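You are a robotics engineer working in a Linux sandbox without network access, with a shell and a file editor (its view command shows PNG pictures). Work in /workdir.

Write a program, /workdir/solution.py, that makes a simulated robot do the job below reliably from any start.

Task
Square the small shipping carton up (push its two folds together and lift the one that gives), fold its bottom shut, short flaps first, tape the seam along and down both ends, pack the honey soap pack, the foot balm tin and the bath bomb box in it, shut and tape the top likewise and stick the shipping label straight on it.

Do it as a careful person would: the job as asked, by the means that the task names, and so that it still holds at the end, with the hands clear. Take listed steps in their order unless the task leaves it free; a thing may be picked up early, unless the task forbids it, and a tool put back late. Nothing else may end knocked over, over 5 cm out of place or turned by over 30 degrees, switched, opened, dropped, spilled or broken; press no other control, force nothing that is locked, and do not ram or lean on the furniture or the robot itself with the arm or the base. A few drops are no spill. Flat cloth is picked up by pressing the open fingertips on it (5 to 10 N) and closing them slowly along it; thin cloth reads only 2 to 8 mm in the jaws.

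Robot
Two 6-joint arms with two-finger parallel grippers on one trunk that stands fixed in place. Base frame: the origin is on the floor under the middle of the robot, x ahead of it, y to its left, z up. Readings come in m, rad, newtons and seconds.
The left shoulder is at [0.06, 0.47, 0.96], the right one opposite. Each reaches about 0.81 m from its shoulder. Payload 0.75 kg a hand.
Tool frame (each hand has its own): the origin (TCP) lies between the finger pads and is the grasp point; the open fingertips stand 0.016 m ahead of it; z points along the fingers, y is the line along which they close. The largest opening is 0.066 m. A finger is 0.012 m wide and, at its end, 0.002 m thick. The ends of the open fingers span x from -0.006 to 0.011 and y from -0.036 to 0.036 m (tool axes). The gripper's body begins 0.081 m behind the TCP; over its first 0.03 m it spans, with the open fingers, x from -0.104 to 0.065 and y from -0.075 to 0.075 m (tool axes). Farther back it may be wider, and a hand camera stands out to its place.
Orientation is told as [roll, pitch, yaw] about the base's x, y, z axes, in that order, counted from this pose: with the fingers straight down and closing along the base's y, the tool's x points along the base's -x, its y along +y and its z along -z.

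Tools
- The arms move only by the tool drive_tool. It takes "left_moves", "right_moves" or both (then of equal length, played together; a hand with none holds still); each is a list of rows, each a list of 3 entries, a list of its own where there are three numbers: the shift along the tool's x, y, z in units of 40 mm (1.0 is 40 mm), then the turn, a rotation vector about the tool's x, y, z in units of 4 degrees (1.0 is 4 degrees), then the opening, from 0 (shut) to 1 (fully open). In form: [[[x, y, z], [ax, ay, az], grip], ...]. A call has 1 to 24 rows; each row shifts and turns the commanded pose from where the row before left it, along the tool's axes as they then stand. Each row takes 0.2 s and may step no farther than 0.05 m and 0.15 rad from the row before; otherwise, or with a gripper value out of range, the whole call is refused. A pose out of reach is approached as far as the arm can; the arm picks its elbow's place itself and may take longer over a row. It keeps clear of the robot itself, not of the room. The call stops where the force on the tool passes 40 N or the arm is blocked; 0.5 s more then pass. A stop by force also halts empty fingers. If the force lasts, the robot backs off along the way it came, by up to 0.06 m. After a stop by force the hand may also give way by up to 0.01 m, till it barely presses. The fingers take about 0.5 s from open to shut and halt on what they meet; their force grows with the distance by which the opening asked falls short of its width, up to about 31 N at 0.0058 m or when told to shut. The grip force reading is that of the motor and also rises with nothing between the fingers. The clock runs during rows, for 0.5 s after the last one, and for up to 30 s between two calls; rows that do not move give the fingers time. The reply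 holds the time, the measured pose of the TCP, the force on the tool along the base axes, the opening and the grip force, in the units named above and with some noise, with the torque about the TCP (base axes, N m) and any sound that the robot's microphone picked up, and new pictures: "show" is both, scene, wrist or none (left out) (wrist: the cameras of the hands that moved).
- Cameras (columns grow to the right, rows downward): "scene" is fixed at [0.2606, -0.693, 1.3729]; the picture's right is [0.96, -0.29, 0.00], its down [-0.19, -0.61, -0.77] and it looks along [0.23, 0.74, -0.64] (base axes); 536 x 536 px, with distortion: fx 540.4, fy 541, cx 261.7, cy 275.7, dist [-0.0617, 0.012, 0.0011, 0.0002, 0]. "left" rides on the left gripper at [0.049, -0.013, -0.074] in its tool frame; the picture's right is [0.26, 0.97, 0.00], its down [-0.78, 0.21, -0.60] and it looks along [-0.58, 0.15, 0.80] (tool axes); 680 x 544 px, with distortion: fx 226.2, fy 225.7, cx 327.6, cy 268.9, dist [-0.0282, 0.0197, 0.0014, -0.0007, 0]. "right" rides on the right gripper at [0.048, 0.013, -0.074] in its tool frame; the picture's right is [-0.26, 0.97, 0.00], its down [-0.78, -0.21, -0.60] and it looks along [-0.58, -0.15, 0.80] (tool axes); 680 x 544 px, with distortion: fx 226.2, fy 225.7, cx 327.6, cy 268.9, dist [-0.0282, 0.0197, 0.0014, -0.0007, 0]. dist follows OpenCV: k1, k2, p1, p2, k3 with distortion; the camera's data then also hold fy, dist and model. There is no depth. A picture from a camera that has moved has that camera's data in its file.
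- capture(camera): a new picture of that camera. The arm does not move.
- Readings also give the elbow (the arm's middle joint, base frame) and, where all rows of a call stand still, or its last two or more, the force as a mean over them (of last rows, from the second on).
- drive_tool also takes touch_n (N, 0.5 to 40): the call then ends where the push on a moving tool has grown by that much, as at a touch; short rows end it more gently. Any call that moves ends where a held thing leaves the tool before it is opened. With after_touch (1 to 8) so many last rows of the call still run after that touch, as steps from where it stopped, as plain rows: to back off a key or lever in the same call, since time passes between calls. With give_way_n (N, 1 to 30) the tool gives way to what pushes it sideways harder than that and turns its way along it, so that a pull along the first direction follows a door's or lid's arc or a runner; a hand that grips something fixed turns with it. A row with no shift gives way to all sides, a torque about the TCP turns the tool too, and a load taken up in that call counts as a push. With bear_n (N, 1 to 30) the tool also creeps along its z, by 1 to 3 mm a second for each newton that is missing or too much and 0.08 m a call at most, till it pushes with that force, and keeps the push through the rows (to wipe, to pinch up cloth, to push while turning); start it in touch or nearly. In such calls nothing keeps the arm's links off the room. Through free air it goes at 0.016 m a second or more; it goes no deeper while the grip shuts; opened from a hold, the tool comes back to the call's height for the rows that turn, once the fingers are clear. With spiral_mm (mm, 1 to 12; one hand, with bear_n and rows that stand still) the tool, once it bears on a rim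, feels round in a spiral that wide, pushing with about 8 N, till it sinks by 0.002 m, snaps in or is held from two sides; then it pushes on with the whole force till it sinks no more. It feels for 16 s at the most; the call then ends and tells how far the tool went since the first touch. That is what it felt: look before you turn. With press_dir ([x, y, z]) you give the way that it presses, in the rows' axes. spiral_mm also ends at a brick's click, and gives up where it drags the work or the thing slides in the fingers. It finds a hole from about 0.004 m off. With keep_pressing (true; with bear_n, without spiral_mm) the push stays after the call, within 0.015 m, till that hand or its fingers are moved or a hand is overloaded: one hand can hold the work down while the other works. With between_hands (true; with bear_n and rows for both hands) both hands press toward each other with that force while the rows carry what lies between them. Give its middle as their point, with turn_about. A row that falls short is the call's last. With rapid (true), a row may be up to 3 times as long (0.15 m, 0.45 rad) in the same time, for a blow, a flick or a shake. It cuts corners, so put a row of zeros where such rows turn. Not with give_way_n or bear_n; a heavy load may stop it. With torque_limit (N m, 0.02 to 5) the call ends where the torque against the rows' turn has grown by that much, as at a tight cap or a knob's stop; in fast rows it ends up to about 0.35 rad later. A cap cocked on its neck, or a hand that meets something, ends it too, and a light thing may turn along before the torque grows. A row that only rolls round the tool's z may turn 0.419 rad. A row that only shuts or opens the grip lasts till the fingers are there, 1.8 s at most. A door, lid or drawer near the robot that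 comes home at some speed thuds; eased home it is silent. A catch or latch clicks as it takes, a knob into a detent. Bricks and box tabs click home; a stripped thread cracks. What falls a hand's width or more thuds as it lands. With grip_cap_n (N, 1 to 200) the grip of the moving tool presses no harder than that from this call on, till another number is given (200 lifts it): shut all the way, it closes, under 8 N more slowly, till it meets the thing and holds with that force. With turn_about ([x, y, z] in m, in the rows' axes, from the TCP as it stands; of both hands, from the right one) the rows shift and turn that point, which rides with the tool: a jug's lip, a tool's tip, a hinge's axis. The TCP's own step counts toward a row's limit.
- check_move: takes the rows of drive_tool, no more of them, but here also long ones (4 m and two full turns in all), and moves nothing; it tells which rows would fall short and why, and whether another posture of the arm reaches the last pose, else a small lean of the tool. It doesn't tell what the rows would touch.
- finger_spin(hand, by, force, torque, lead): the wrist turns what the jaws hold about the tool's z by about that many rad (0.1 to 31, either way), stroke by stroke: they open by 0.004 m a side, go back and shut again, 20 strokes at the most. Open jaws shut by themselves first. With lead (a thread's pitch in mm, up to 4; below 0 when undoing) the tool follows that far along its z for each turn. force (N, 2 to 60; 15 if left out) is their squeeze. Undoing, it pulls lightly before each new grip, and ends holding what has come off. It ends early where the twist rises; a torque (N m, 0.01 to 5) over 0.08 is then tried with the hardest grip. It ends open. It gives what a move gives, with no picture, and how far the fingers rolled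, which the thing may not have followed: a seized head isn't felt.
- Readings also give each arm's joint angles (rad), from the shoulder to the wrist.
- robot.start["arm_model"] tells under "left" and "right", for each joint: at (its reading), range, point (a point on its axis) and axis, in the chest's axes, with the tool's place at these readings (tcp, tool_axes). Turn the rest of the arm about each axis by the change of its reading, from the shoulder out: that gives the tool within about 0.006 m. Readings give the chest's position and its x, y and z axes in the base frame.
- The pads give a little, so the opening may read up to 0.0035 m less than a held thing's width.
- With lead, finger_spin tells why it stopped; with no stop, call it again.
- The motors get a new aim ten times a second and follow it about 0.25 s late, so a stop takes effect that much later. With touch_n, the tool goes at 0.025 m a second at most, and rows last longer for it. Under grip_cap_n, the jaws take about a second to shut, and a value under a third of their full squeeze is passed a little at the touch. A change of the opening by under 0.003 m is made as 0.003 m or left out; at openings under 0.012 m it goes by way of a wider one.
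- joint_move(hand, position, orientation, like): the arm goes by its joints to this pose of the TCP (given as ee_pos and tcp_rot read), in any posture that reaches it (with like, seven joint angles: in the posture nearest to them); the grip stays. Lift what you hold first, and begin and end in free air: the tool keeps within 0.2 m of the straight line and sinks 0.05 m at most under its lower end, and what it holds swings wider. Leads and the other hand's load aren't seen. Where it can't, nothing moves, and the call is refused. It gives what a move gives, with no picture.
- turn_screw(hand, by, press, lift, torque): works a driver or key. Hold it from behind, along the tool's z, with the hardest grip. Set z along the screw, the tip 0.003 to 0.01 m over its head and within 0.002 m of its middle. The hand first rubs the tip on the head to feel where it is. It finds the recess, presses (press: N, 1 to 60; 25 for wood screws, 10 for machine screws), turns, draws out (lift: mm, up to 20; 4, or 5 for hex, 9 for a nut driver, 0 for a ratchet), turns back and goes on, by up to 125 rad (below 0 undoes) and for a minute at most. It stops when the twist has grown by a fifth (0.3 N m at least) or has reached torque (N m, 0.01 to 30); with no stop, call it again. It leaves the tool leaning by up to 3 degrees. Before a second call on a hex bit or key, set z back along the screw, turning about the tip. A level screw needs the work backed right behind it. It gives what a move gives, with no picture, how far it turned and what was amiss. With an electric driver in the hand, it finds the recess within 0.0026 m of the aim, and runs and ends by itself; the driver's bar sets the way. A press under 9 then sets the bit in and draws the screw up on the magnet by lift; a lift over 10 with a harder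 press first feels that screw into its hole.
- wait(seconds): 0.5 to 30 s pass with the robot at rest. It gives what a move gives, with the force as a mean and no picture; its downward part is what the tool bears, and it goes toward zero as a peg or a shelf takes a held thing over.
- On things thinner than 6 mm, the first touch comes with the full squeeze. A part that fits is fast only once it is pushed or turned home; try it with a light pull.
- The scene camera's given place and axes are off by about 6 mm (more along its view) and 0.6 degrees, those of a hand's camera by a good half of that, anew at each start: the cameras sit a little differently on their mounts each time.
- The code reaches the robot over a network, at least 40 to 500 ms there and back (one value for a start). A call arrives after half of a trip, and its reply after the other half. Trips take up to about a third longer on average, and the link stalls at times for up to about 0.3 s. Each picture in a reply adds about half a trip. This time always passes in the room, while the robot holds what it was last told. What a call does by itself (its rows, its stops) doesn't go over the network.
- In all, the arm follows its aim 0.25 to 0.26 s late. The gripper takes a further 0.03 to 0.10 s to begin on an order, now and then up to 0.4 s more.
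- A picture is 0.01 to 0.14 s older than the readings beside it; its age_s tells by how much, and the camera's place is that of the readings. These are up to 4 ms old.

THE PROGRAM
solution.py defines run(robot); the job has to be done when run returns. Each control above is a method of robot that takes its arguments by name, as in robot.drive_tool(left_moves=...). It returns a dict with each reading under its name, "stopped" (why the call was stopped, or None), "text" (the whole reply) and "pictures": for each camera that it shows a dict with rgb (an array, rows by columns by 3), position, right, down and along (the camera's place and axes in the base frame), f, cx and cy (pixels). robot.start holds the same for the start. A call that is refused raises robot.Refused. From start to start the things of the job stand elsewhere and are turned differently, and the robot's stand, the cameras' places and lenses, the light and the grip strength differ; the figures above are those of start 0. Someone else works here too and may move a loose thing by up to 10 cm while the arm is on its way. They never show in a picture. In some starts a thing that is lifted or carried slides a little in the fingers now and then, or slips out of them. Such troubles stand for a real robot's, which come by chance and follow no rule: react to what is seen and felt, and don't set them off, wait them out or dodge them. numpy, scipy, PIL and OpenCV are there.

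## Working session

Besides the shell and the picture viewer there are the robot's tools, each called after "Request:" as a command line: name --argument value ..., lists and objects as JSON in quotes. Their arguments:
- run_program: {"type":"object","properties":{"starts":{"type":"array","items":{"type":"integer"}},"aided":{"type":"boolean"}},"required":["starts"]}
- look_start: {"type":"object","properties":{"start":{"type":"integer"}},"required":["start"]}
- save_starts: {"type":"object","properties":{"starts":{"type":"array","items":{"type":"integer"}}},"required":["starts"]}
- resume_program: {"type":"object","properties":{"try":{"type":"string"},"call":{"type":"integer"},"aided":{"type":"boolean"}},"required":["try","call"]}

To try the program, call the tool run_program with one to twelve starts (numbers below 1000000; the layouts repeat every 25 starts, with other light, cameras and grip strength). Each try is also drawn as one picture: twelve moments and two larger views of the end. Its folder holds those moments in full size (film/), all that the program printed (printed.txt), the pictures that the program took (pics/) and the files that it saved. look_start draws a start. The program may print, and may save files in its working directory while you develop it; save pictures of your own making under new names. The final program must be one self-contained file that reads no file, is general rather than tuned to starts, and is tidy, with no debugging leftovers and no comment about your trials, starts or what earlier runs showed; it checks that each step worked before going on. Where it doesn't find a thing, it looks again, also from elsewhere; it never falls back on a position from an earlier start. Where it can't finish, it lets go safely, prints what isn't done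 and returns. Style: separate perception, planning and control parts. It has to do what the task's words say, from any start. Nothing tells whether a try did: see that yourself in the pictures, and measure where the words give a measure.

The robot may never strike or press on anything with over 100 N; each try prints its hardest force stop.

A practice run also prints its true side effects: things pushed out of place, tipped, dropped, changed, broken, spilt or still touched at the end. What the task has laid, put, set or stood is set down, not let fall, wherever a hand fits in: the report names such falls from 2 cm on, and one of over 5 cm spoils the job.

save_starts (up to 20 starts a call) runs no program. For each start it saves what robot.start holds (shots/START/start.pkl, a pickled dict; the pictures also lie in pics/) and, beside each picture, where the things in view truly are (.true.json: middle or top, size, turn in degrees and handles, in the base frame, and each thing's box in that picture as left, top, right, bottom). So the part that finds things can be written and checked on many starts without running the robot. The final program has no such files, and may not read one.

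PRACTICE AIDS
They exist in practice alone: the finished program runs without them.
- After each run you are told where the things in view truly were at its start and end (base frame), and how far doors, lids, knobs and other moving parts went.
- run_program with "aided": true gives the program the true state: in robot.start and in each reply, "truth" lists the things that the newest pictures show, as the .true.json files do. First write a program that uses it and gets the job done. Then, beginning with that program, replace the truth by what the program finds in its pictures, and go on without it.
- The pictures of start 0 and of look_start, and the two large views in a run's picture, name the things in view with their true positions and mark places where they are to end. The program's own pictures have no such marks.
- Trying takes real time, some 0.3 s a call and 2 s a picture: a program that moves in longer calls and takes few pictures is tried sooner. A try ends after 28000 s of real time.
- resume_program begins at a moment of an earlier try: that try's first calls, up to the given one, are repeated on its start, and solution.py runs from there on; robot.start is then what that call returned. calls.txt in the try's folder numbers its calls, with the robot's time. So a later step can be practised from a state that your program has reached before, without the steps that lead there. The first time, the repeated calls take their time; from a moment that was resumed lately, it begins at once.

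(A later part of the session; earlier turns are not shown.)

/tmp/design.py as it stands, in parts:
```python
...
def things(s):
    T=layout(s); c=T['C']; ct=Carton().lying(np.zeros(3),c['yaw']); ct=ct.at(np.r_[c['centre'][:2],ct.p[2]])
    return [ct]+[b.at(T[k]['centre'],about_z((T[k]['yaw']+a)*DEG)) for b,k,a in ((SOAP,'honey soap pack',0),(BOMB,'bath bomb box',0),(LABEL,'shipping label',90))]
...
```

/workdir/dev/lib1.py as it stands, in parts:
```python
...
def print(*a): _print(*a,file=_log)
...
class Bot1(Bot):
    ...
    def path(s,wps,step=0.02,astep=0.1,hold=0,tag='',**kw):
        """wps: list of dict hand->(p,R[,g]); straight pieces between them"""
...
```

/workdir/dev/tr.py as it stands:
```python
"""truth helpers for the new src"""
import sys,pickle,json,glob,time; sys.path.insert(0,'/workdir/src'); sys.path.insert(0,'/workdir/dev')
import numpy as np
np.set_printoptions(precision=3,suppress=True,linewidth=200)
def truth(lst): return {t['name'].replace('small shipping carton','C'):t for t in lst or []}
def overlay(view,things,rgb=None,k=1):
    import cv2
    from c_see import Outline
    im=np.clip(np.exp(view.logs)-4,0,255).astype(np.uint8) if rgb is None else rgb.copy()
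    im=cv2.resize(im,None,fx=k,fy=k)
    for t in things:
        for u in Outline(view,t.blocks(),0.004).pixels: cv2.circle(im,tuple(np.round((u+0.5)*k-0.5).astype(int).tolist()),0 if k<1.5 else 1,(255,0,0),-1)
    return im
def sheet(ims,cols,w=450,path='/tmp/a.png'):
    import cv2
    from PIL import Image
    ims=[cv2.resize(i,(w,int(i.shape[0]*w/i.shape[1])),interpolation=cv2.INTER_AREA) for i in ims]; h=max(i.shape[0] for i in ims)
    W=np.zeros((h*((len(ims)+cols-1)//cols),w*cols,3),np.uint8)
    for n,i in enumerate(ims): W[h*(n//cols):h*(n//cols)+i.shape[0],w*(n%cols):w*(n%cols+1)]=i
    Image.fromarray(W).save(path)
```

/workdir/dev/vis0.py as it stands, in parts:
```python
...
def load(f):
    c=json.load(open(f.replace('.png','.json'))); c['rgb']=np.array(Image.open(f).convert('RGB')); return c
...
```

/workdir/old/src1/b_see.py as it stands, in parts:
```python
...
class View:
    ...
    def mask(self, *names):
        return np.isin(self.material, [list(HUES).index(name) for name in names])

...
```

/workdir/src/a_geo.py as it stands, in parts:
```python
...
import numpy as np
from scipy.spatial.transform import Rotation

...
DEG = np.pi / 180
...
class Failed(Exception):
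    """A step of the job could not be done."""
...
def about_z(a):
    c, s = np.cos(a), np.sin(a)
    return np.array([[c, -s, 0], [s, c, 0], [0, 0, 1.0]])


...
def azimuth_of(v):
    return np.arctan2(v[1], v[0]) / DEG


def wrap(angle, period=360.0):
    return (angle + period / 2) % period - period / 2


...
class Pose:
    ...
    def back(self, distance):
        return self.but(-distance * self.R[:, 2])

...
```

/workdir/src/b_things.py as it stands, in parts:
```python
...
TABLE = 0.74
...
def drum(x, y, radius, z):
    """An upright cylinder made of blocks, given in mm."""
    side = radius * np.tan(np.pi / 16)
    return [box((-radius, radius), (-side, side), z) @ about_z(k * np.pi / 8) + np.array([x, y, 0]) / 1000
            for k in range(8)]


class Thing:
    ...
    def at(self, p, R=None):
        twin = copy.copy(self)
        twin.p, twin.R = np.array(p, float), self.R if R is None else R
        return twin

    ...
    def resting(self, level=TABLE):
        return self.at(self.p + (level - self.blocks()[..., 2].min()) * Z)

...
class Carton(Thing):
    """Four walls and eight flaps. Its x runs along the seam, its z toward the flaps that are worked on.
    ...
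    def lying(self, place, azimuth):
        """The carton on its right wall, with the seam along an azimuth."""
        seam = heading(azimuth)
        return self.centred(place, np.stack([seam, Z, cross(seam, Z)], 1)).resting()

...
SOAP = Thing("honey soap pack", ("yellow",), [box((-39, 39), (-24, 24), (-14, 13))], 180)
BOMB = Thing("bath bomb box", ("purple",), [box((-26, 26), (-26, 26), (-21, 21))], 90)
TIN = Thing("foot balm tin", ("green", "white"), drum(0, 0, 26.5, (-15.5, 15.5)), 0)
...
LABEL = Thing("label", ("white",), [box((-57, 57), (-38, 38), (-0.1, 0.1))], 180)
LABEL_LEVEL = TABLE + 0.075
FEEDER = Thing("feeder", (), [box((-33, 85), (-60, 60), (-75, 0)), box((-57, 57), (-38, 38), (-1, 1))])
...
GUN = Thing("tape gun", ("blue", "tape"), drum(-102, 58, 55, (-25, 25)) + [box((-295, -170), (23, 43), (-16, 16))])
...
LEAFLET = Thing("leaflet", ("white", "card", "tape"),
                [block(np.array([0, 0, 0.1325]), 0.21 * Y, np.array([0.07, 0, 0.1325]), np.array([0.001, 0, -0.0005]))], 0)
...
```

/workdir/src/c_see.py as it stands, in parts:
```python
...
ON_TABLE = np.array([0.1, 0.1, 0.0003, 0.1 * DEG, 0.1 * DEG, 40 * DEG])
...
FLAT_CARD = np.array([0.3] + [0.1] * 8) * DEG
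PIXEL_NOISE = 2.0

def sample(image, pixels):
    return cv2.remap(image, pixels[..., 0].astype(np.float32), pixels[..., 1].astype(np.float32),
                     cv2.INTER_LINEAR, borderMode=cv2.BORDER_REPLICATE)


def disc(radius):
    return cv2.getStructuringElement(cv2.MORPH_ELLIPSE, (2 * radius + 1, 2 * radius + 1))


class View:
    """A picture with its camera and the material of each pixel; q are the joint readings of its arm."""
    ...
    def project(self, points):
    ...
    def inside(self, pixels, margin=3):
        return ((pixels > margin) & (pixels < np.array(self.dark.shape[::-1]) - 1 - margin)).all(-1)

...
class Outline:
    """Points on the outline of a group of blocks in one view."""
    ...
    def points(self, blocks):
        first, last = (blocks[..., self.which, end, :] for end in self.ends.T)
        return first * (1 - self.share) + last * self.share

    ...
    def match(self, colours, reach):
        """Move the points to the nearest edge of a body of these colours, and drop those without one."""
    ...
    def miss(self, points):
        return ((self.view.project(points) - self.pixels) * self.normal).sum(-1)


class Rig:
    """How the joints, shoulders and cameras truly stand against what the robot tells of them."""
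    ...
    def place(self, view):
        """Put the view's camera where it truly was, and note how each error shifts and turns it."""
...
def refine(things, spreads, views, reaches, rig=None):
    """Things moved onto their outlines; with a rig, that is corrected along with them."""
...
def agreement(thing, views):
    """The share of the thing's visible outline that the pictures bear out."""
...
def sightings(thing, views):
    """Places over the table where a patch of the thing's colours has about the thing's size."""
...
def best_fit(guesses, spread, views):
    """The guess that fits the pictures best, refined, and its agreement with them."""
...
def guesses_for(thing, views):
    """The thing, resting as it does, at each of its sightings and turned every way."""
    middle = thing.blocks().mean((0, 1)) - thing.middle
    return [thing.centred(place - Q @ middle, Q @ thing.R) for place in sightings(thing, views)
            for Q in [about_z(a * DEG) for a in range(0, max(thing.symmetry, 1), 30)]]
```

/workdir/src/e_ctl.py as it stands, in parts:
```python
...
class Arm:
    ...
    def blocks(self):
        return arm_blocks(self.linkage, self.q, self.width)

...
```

```bash
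cd /workdir; head -12 runs/060_start23/log.txt; python3 - <<'E'
import sys; sys.path.insert(0,'/workdir/dev')
from tr import *
T0,out=pickle.load(open('runs/060_start23/cal.pkl','rb'))
sheet([o[2]['rgb'] for o in out[:1]+out[1:]],5,300)
E
```

```text
left [  5. -25. 110.   0.  85.  60.] [-0.   0.2 -0.3 -0.1  0.2 -0. ]
right [  5. -25. 110.   0.  85.  60.] [ 0.1  0.1 -0.3  0.   0.1 -0.3]
left [45. 15. 85.  5. 60. 10.] [ 0.2  0.1  0.  -0.1  0.4  0.4]
left [ 70. -10. 100. -20.  70. 115.] [-0.1 -0.  -0.1  0.1  0.  -0. ]
left [ 65.  10. 110. -40.  80. -25.] [ 0.1 -0.1 -0.1  0.3 -0.1  0. ]
left [ 68.   2. 119.  -9.  51.   4.] [-0.2  0.  -0.1  0.2  0.  -0.4]
left [ 70.  -5. 128.  23.  22.  32.] [-0.2  0.2 -0.3  0.4  0.4 -0.7]
left [ 75. -20. 145.  85. -35.  90.] [-0.3  0.   0.1 -0.7  0.6  0.7]
left [ 45.  15. 100. 160. -40.  -5.] [ 0.1  0.1 -0.   0.   0.   0.1]
left [ 30.   7. 105.   2. -45. -12.] [ 0.3  0.  -0.2  0.3  0.5 -0.2]
left [  15.    0.  110. -155.  -50.  -20.] [ 0.2 -0.1 -0.1 -0.2 -0.1 -0.3]
left [  35.   25.   70. -160.  -90.   15.] [ 0.1  0.1 -0.1 -0.2 -0.   0.1]
```

View /tmp/a.png

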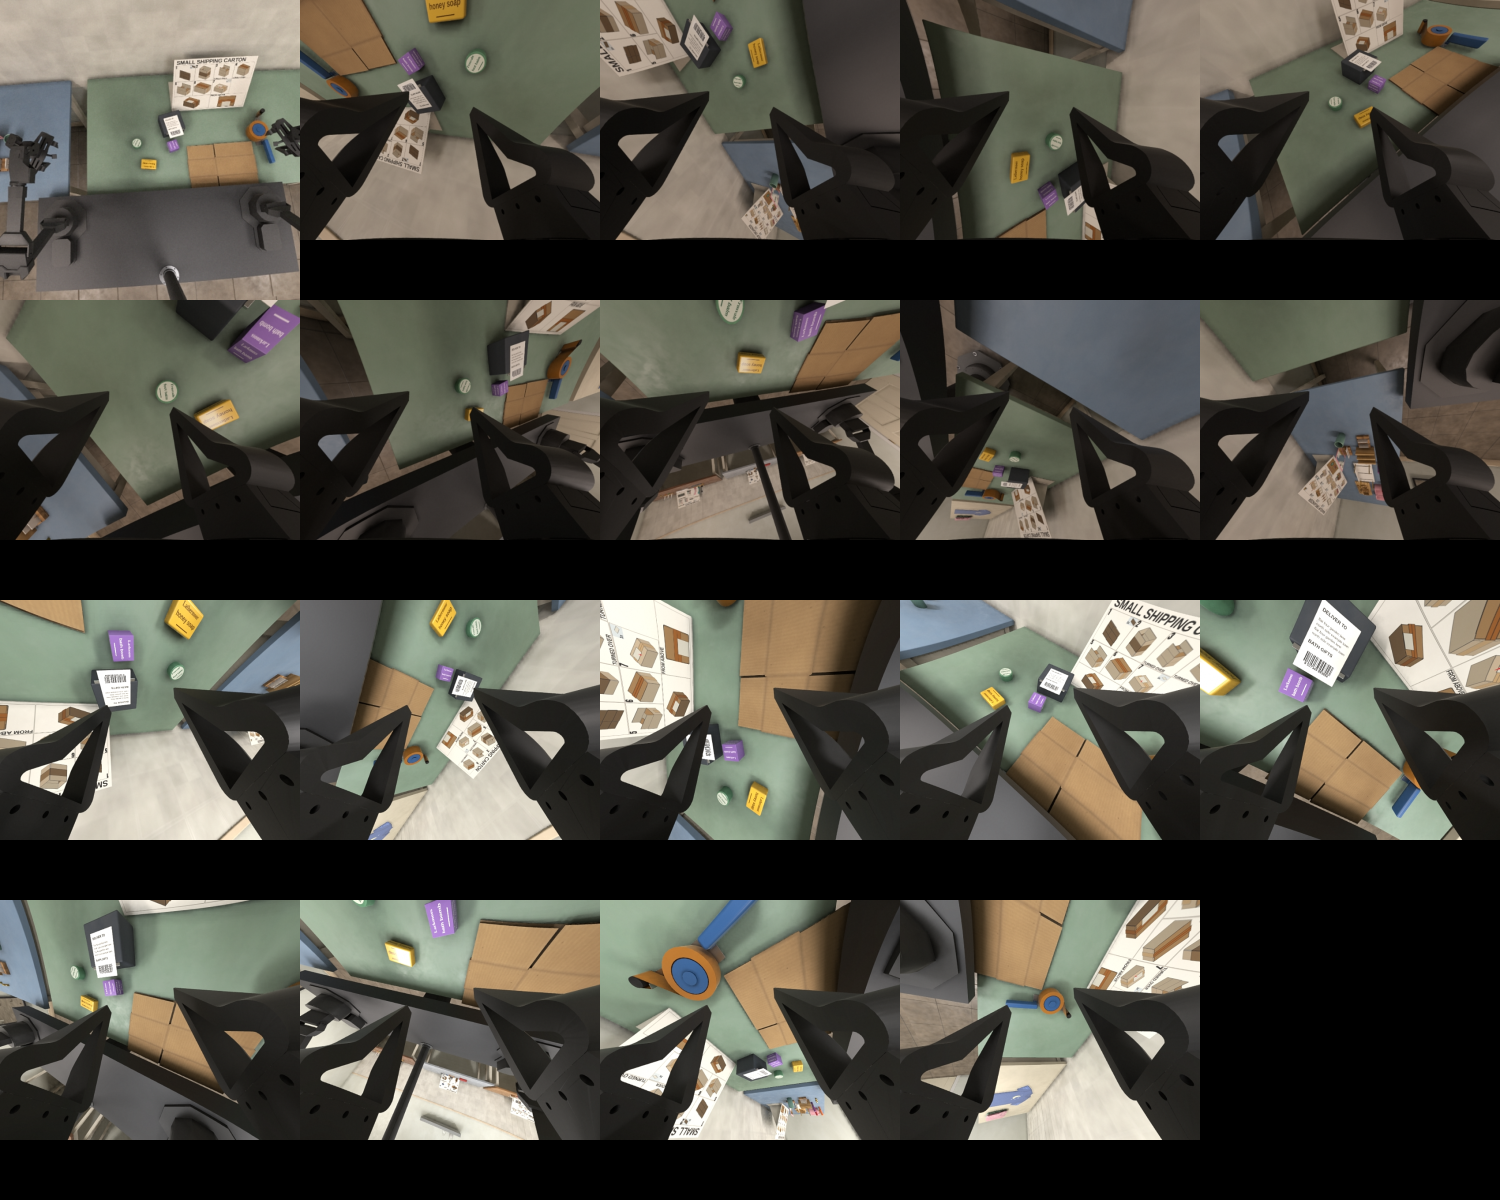

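```bash
cd /workdir; cat >> src/c_see.py <<'E'


def spread_of(thing, angles=FLAT_CARD):
    return np.concatenate([ON_TABLE, angles]) if isinstance(thing, Carton) else ON_TABLE


def search(thing, views, spread=None):
    """The thing wherever on the table the pictures show it, or None."""
    found, share = best_fit(guesses_for(thing, views), spread_of(thing) if spread is None else spread, views)
    return found if share > SURE else None


def seen_on_table(views, cells, colour):
    """For each view and each place of the table's plane, whether it is seen in that colour."""
    seen = []
    for view in views:
        pixels = view.project(cells)
        ahead = view.inside(pixels) & ((cells - view.position) @ view.R[:, 2] > 0.05)
        seen.append(ahead & (sample((view.masks[colour] & ~view.dark).astype(np.float32), pixels) > 0.9))
    return np.array(seen)


def largest_patch(mask):
    _, labels, stats, _ = cv2.connectedComponentsWithStats(cv2.morphologyEx(mask.astype(np.uint8), cv2.MORPH_OPEN, disc(1)))
    if len(stats) < 2:
        raise Failed("the table is not in sight")
    return labels == 1 + stats[1:, 4].argmax()


def map_table(views):
    """The table's outline as half planes, and the leaflet that stands at its back."""
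    cells = np.stack(np.meshgrid(np.arange(0.1, 1.0, 0.01), np.arange(-1.0, 0.8, 0.01), [TABLE]), -1)[:, :, 0]
    table = seen_on_table(views, cells, "table")
    outward = np.array([((view.position[0] > cells[..., 0]) | (cells[..., 0] > 0.38))
                        & ((view.position[1] < cells[..., 1]) | (cells[..., 1] < 0.2)) for view in views])
    top = largest_patch((table & outward).any(0) & (table.sum(0) > 1))
    edges = ConvexHull(cells[top][:, :2]).equations
    within = (cells[..., :2] @ edges[:, :2].T + edges[:, 2]).max(-1) < 0
    hidden = cells[largest_patch(within & (seen_on_table(views, cells, "white").sum(0) > 2 + 3 * table.sum(0)))]
    foot = hidden[hidden[:, 0] < hidden[:, 0].min() + 0.08]
    guess = LEAFLET.at([foot[:, 0].mean() + 0.03, foot[:, 1].mean(), TABLE])
    return edges, refine([guess], [ON_TABLE / (2, 2, 1, 1, 1, 4)], views, (24, 14, 8, 5))[0]


class World:
    """What is known of the cameras and arms, the table, and the things on it."""

    def __init__(self):
        self.rig, self.hues = Rig(), {}
        self.edges = self.leaflet = self.feeder = None
        self.things = {}

    def view(self, camera, picture, q):
        view = View(camera, picture, q, self.hues.get(camera))
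        self.hues[camera] = view.table_hue
        return self.rig.place(view)

    def survey(self, views):
        """Correct the rig by the things in sight and find them all; the names of those that are not found."""
        kinds = [Carton().lying(np.zeros(3), -90), SOAP.resting(), BOMB.resting(), LABEL.resting(LABEL_LEVEL)]
        marks = [search(kind, [view for view in views if view.camera == "scene"]) or search(kind, views) for kind in kinds]
        marks = [mark for mark in marks if mark]
        marks = refine(marks, [spread_of(mark) for mark in marks], views, (30, 24, 18, 12, 8, 5, 3, 3), self.rig)
        self.things = {mark.name: mark for mark in marks if agreement(mark, views) > SURE}
        for kind in kinds + [TIN.resting(), GUN.at([0, 0, TABLE + 0.029])]:
            self.things[kind.name] = self.things.get(kind.name) or search(kind, views)
        missing = [name for name, thing in self.things.items() if thing is None]
        if not missing:
            self.edges, self.leaflet = map_table(views)
            self.things["carton"] = self.carton.lying(self.carton.middle, wrap(self.carton.azimuth + 90, 180) - 90)
            self.take_label(self.things[LABEL.name])
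        return missing

    def take_label(self, label):
        self.things[LABEL.name] = label = label.at(label.p, about_z(wrap(azimuth_of(label.R[:, 0]), 180) * DEG))
        self.feeder = FEEDER.at(label.p, label.R)

    @property
    def carton(self):
        return self.things["carton"]

    def margin(self, points):
        """How far points lie within the table's edges, at the least."""
        return -(points.reshape(-1, 3)[:, :2] @ self.edges[:, :2].T + self.edges[:, 2]).max()
E
sed -i 's/^PIXEL_NOISE = 2.0/PIXEL_NOISE = 2.0\nSURE = 0.5/' src/c_see.py
sed -i 's/^from scipy.spatial.transform import Rotation/from scipy.spatial import ConvexHull\nfrom scipy.spatial.transform import Rotation/' src/a_geo.py
cat > /tmp/s1.py <<'E'
import sys; sys.path.insert(0,'/workdir/dev')
from tr import *
from c_see import *
ims=[]
for f in sorted(glob.glob('/workdir/runs/060_*/cal.pkl')):
    T0,out=pickle.load(open(f,'rb')); T=truth(T0)
    for o in out: T.update(truth(o[3]))
    t0=time.time(); w=World(); V=[w.view(o[0],o[2],o[1]) for o in out]; miss=w.survey(V)
    print(f[-22:-8],miss,'%.1fs'%(time.time()-t0),(w.rig.errors.reshape(7,6)[[0,3]]/DEG).round(1).tolist())
    o=''
    for n,k,loc in (('carton','C',0*X),(SOAP.name,SOAP.name,0*X),(BOMB.name,BOMB.name,0*X),(TIN.name,TIN.name,0*X),('label','shipping label',0*X),(GUN.name,'blue tape gun',np.array([-.1415,.0505,0]))):
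        t=w.things[n]
        if t: o+=f" {n[:6]} {((t.p+t.R@loc-T[k]['centre'])*1e3)[:2].round(0)} {wrap(azimuth_of(t.R[:,0])-T[k]['yaw'],90):.0f} q{agreement(t,V):.2f}"
    print('  ',o)
    if miss: continue
    l=w.leaflet; print('   leaflet',l.p,azimuth_of(l.R[:,0]).round(),T['leaflet']['centre'],T['leaflet']['yaw'],'edge x at y=-.4,0,.3',[round(0.4-w.margin(np.array([0.4,y,0])),3) for y in (-0.4,0,0.2)],'left',round(0.3+w.margin(np.array([0.5,0.3,0])),2))
    th=list(w.things.values())+[l,w.feeder]
    ims+=[overlay(V[k],th) for k in (0,-2,13)]
sheet(ims,3,500)
E
python3 /tmp/s1.py
```

```text
ns/060_start11 [] 10.6s [[-0.3, -0.2, 0.2, 3.4, -2.3, 2.0], [-0.4, -0.3, -0.6, -0.6, 4.3, 5.1]]
    carton [-4. -5.] -0 q0.92 honey  [ 1. -3.] -0 q0.89 bath b [ 0. -5.] -1 q0.91 foot b [-1. -6.] 10 q0.82 label [-0. -7.] -1 q0.79 tape g [-5. -4.] -0 q0.60
   leaflet [ 0.632 -0.227  0.74 ] -2.0 [0.661, -0.219, 0.873] -91.0 edge x at y=-.4,0,.3 [np.float64(0.172), np.float64(0.176), np.float64(0.178)] left 0.62
ns/060_start18 ['foot balm tin'] 8.5s [[-0.1, -0.2, -0.1, -0.3, 1.8, -2.1], [0.6, 0.1, 0.1, -0.6, -0.9, 1.2]]
    carton [-3.  0.] 1 q0.96 honey  [-4.  2.] 0 q0.94 bath b [-4.  2.] 0 q0.92 label [-4.  3.] 0 q0.83 tape g [ 3. -2.] -0 q0.68
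ns/060_start23 [] 6.8s [[-0.6, -0.3, 0.1, 3.0, -0.8, 3.9], [-0.9, 0.1, -0.2, 2.8, -1.4, -0.5]]
    carton [ 0. -0.] 1 q0.94 honey  [2. 1.] 0 q0.88 bath b [2. 0.] 0 q0.96 foot b [ 2. -0.] 30 q0.83 label [ 0. -0.] -0 q0.89 tape g [3. 1.] 0 q0.55
   leaflet [ 0.702 -0.307  0.74 ] 0.0 [0.726, -0.307, 0.873] -89.0 edge x at y=-.4,0,.3 [np.float64(0.18), np.float64(0.18), np.float64(0.2)] left 0.4
uns/060_start9 [] 12.5s [[-0.1, 0.1, 0.1, 1.2, -1.9, 3.9], [1.0, 0.0, -0.3, -3.8, -0.9, -1.2]]
    carton [ 8. -5.] -0 q0.97 honey  [ 9. -4.] 0 q0.99 bath b [ 8. -5.] -0 q0.96 foot b [ 8. -4.] -10 q0.86 label [ 7. -5.] 0 q0.78 tape g [  7. -10.] -2 q0.69
   leaflet [ 0.82  -0.203  0.74 ] -8.0 [0.836, -0.2, 0.873] -98.0 edge x at y=-.4,0,.3 [np.float64(0.33), np.float64(0.335), np.float64(0.337)] left 0.46
```

View /tmp/a.png

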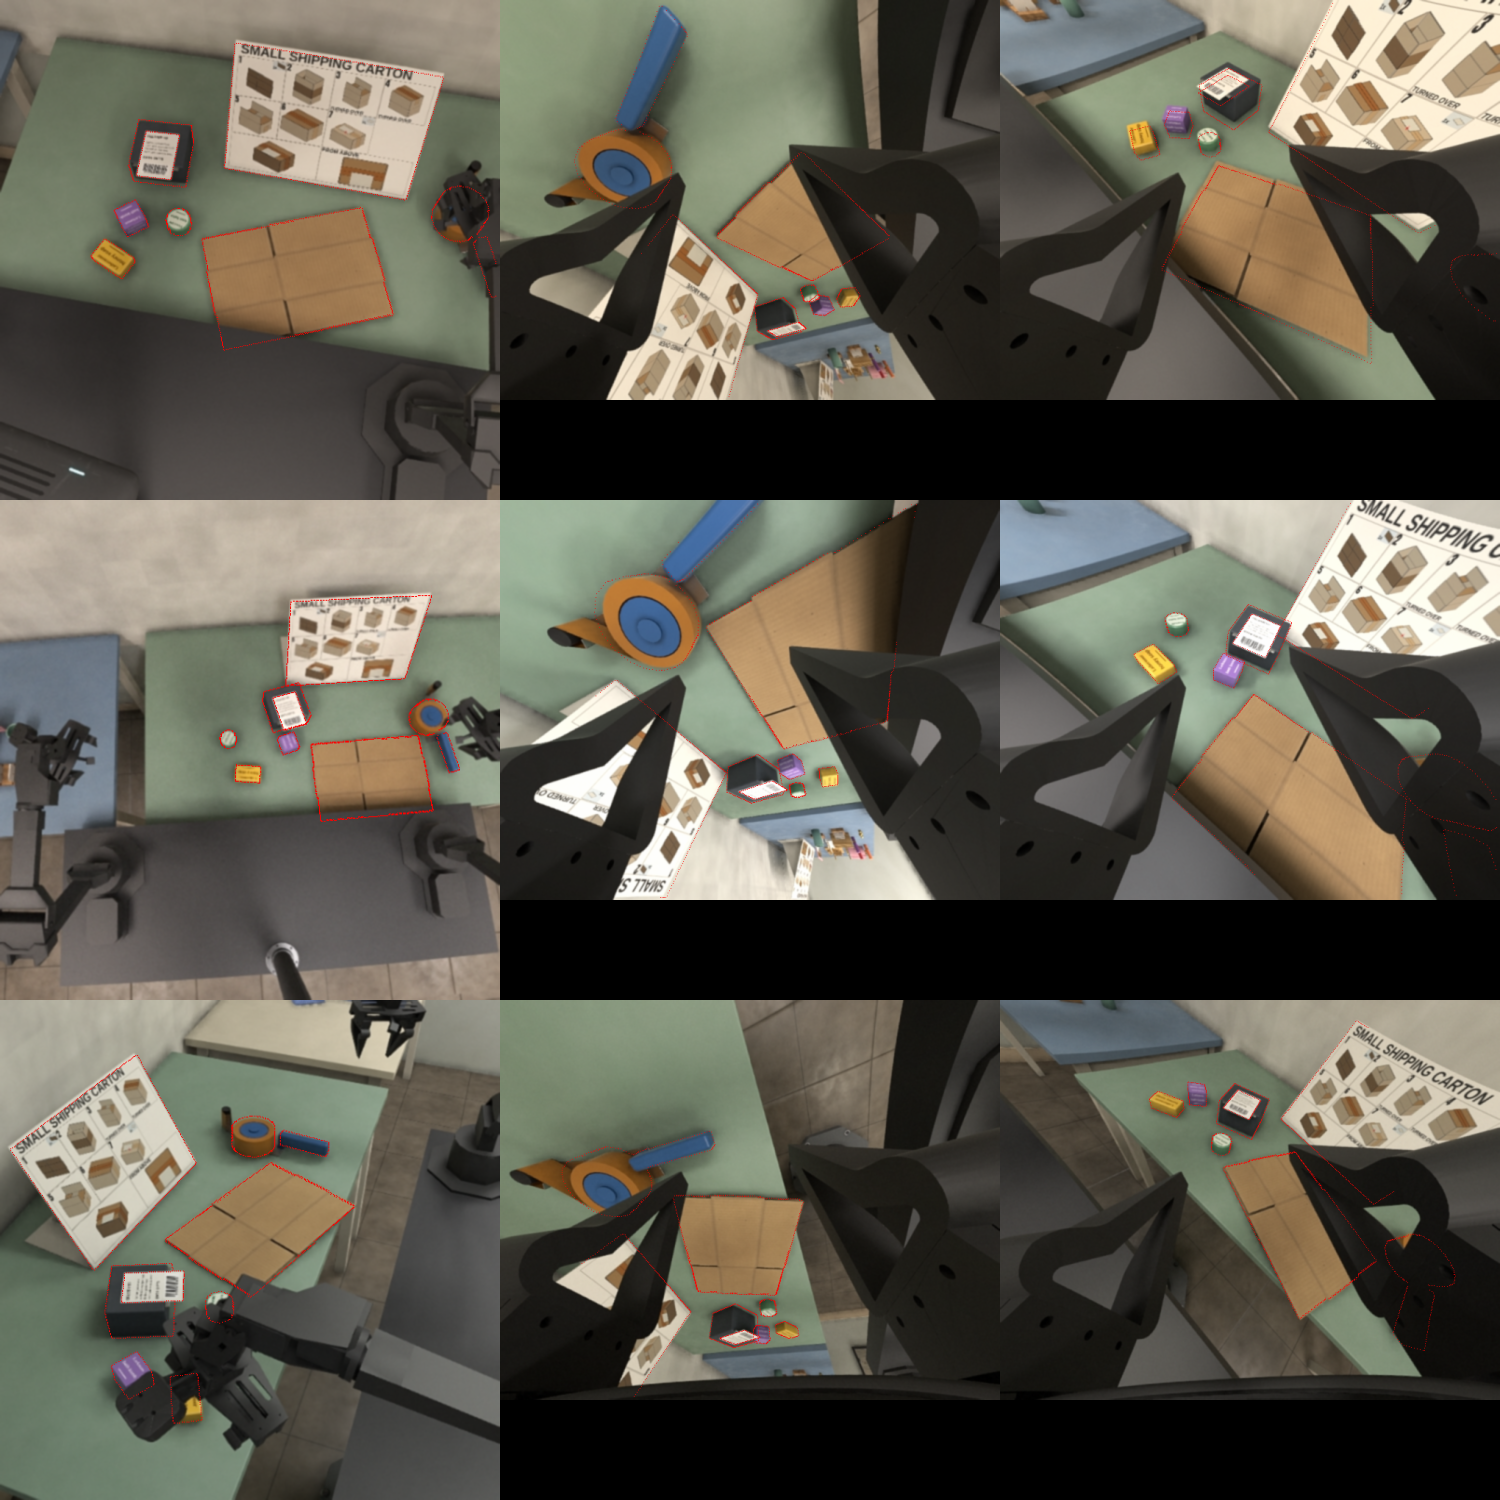

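```bash
cd /workdir; cat > /tmp/s2.py <<'E'
import sys; sys.path.insert(0,'/workdir/dev')
from tr import *
from c_see import *
import os
def load(s):
    T0,out=pickle.load(open(f'/workdir/runs/060_start{s}/cal.pkl','rb')); T=truth(T0)
    for o in out: T.update(truth(o[3]))
    w=World(); V=[w.view(o[0],o[2],o[1]) for o in out]
    f=f'/tmp/w{s}.pkl'
    if os.path.exists(f): w=pickle.load(open(f,'rb')); [w.rig.place(v) for v in V]
    else: w.survey(V); pickle.dump(w,open(f,'wb'))
    return w,V,T,out
def crop(v,p,things,half,k,rgb=None):
    u=((v.project(p)+0.5)*k).astype(int); im=overlay(v,things,rgb,k=k); im=cv2.copyMakeBorder(im,half,half,half,half,0)
    return im[u[1]:u[1]+2*half,u[0]:u[0]+2*half]
if __name__=='__main__':
  ims=[]
  for s in (23,18,11):
    w,V,T,out=load(s); g=T['blue tape gun']; R=about_z(g['yaw']*DEG)
    d=w.things[SOAP.name].p-T[SOAP.name]['centre']; d[2]=0
    G=GUN.at(np.array(g['centre'])+d-R@[-.1415,.0505,0],R)
    print(g)
    for k in (-2,-1) if s!=11 else (-2,14):
        ims.append(crop(V[k],G.p+R@[-.12,.04,0],[G],250,2 if k==-2 else 3,out[k][2]['rgb']))
    if s==11:
        for t in w.things.values():
            o=''
            for v in V:
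                ol=Outline(v,t.blocks()); ol.match(t.colours,6); m=ol.miss(ol.points(t.blocks())); o+=' %.1f'%np.sqrt((m**2).mean()) if len(m)>5 else '  - '
            print(t.name[:6],o)
    if s==18:
        t=TIN.at(np.array(T[TIN.name]['centre'])+d); print('tin',agreement(t,V),sightings(TIN.resting(),V),t.p)
  sheet(ims,3,500)
E
python3 /tmp/s2.py
```

```text
{'name': 'blue tape gun', 'centre': [0.435, -0.573, 0.769], 'size': [0.307, 0.125, 0.058], 'yaw': 8.0, 'tilt': 0, 'foot_top_z': [0.74, 0.798], 'handles': [[0.345, -0.603, 0.769]]}
{'name': 'blue tape gun', 'centre': [0.493, -0.626, 0.769], 'size': [0.307, 0.125, 0.058], 'yaw': -2.0, 'tilt': 0, 'foot_top_z': [0.74, 0.798], 'handles': [[0.399, -0.639, 0.769]]}
tin 0.7254601226993865 [array([ 0.151, -0.733,  0.756]), array([0.338, 0.494, 0.756]), array([0.428, 0.648, 0.756]), array([ 0.563, -0.029,  0.756])] [ 0.37  -0.063  0.756]
{'name': 'blue tape gun', 'centre': [0.496, -0.566, 0.769], 'size': [0.307, 0.125, 0.058], 'yaw': 20.0, 'tilt': 0, 'foot_top_z': [0.74, 0.798], 'handles': [[0.414, -0.614, 0.769]]}
carton  0.7 0.9 0.6 0.7 0.8 0.8 0.7 0.9 0.8  -  0.7 0.6 0.6 5.0 0.8 0.8 1.7 0.6 1.0
honey   0.4  -  0.6 0.7 0.5 0.8 1.0 1.5 0.6  -  1.9  -   -  4.3  -  1.8 1.1 2.2  - 
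bath b  0.5 1.1 0.3 0.7 0.4 0.5 0.9 1.3 0.8  -  0.3  -  0.4 5.3 1.4 0.5 0.4 2.5  - 
label  0.4 1.3 0.7  -  0.8 0.5 0.7  -  0.7  -  0.6 1.0 0.6 6.8  -  0.7 0.4 0.5  - 
foot b  2.0 0.8 1.5 1.6 1.9 0.9 1.9 1.3 1.6  -  1.9 1.4 1.7 3.6 1.3 1.5 1.5 0.9  - 
tape g  0.8 1.0  -   -  3.2  -  2.9  -  3.8  -   -  3.2 4.2  -  1.8  -   -  3.0 1.3
```

View /tmp/a.png

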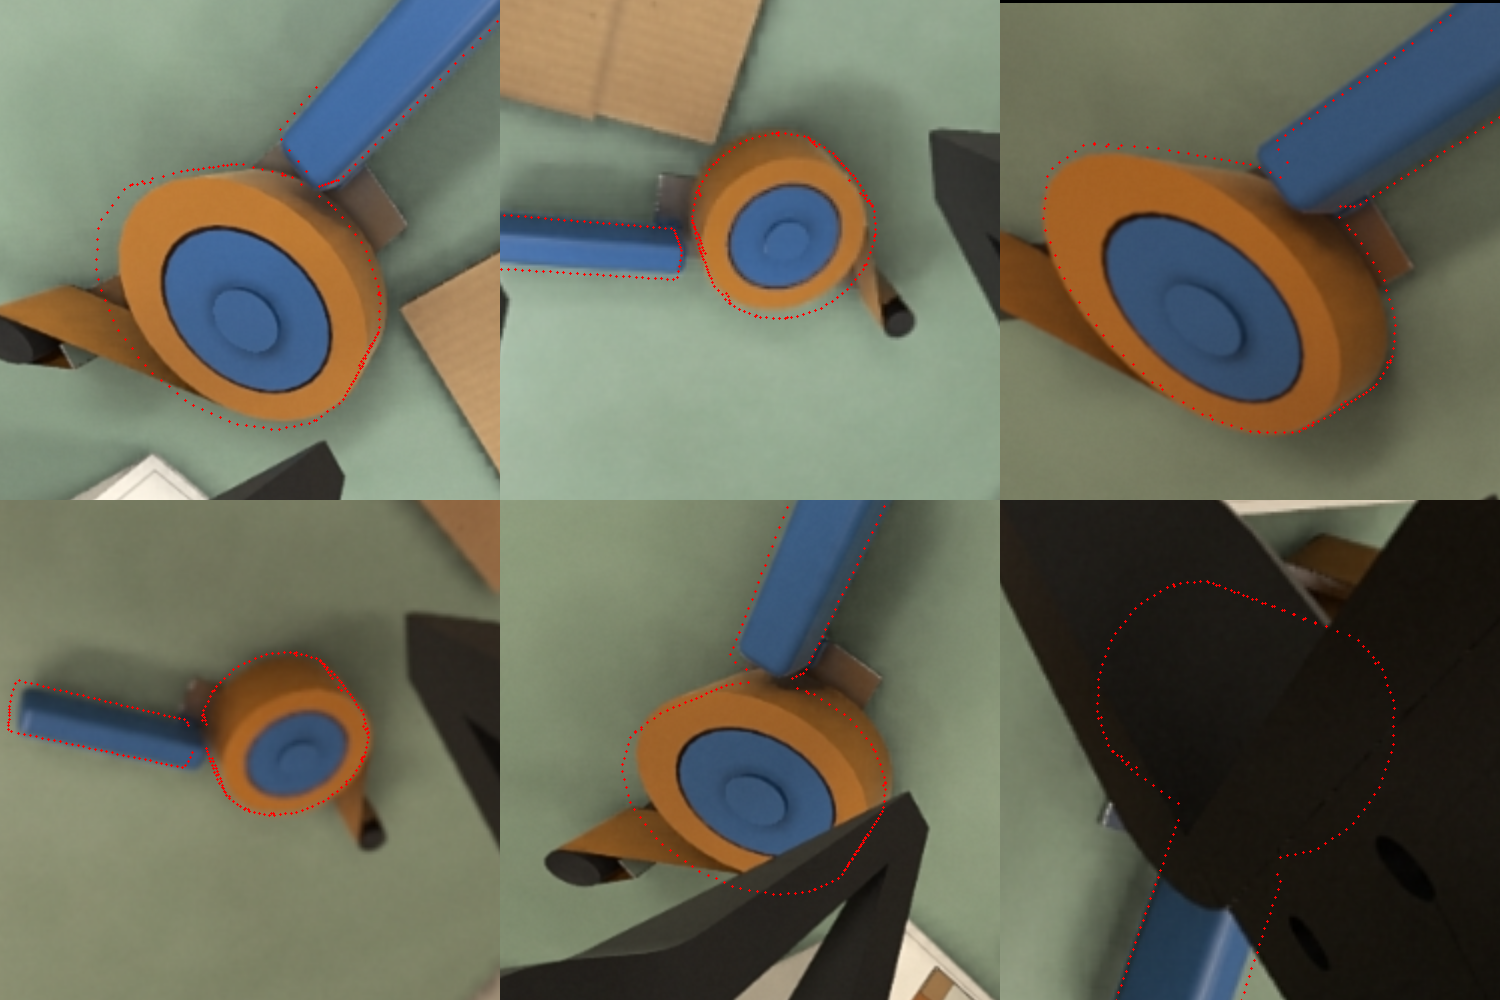

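```bash
cd /workdir; cat > /tmp/s3.py <<'E'
sys_path=__import__('sys').path; sys_path.insert(0,'/tmp')
from s2 import *
class P(Thing):
    def __init__(s): super().__init__('g',('blue','tape'),[]); s.a=np.array([-102,58,53,-25,25,-295,-170,23,43,-16,16.])
    def blocks(s):
        a=s.a; return s.p+np.array(drum(a[0],a[1],a[2],a[3:5])+[box(a[5:7],a[7:9],a[9:11])])@s.R.T
    def moved(s,step): t=super().moved(step); t.a=s.a+step[6:]*1000; return t
for s in (23,18,11,9):
    w,V,T,out=load(s); g=T['blue tape gun']; R=about_z(g['yaw']*DEG)
    d=w.things[SOAP.name].p-T[SOAP.name]['centre']; d[2]=0
    G=P().at(np.array(g['centre'])+d-R@[-.1415,.0505,0],R)
    G=refine([G],[np.r_[[1e-4]*5,1*DEG,[0.006]*11]],V,(14,10,8,6,4,3))[0]
    print(s,G.a.round(1),round(agreement(G,V),2),'%.1f'%(azimuth_of(G.R[:,0])-g['yaw']))
    o=''
    for v in V:
        m=[]
        for n in ('carton',SOAP.name,BOMB.name,'label'):
            t=w.things[n]; ol=Outline(v,t.blocks()); ol.match(t.colours,8); m.append(ol.miss(ol.points(t.blocks())))
        m=np.concatenate(m); o+=' %.1f'%np.median(np.abs(m)) if len(m)>5 else '  - '
    print('   ',o); print('   ',[o[2].get('age_s') for o in out])
E
python3 /tmp/s3.py
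```

```text
23 [-105.8   59.2   50.5  -27.    13.  -293.9 -168.1   23.4   42.1  -18.2   10.5] 0.8 -0.0
     0.5 0.5 0.3 0.4 0.6 0.6 0.7 0.6 0.8  -  0.3 0.5 0.4 0.5 0.5 0.6 0.4 0.6 0.7
    [0.103, 0.038, 0.046, 0.048, 0.034, 0.032, 0.023, 0.041, 0.044, 0.049, 0.025, 0.05, 0.031, 0.028, 0.052, 0.034, 0.021, 0.021, 0.053]
18 [-101.1   58.8   49.3  -22.    18.6 -288.1 -163.2   22.    41.1  -12.3   16.8] 0.81 0.0
     0.4 0.4 0.5 0.5 0.4 0.6 0.6 0.5 0.7  -  0.4 0.5 0.3 0.5 0.4 0.5 0.5 0.7 0.6
    [0.036, 0.046, 0.047, 0.045, 0.04, 0.041, 0.021, 0.042, 0.05, 0.021, 0.035, 0.046, 0.044, 0.042, 0.04, 0.04, 0.037, 0.043, 0.021]
11 [-114.5   56.7   49.8  -23.1   17.7 -302.8 -175.3   22.2   41.6  -13.8   14.2] 0.76 -0.6
     0.3 0.6 0.4 0.3 0.3 0.4 0.5 0.4 0.6  -  0.4 0.4 0.4 5.1 0.6 0.4 0.6 0.5 0.5
    [0.103, 0.094, 0.105, 0.096, 0.107, 0.094, 0.107, 0.1, 0.112, 0.113, 0.101, 0.089, 0.103, 0.094, 0.111, 0.103, 0.107, 0.109, 0.11]
9 [-109.3   58.4   49.   -25.1   14.3 -295.9 -169.9   22.8   41.3  -15.7   13. ] 0.88 0.1
     0.5 0.4 0.4 0.4 0.4 0.2 0.5 0.4 0.7 0.3 0.4 0.5 0.5 0.5 0.3 0.5 0.3 0.6 0.3
    [0.03, 0.054, 0.054, 0.04, 0.022, 0.052, 0.054, 0.039, 0.039, 0.048, 0.026, 0.05, 0.032, 0.035, 0.045, 0.034, 0.032, 0.049, 0.051]
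```

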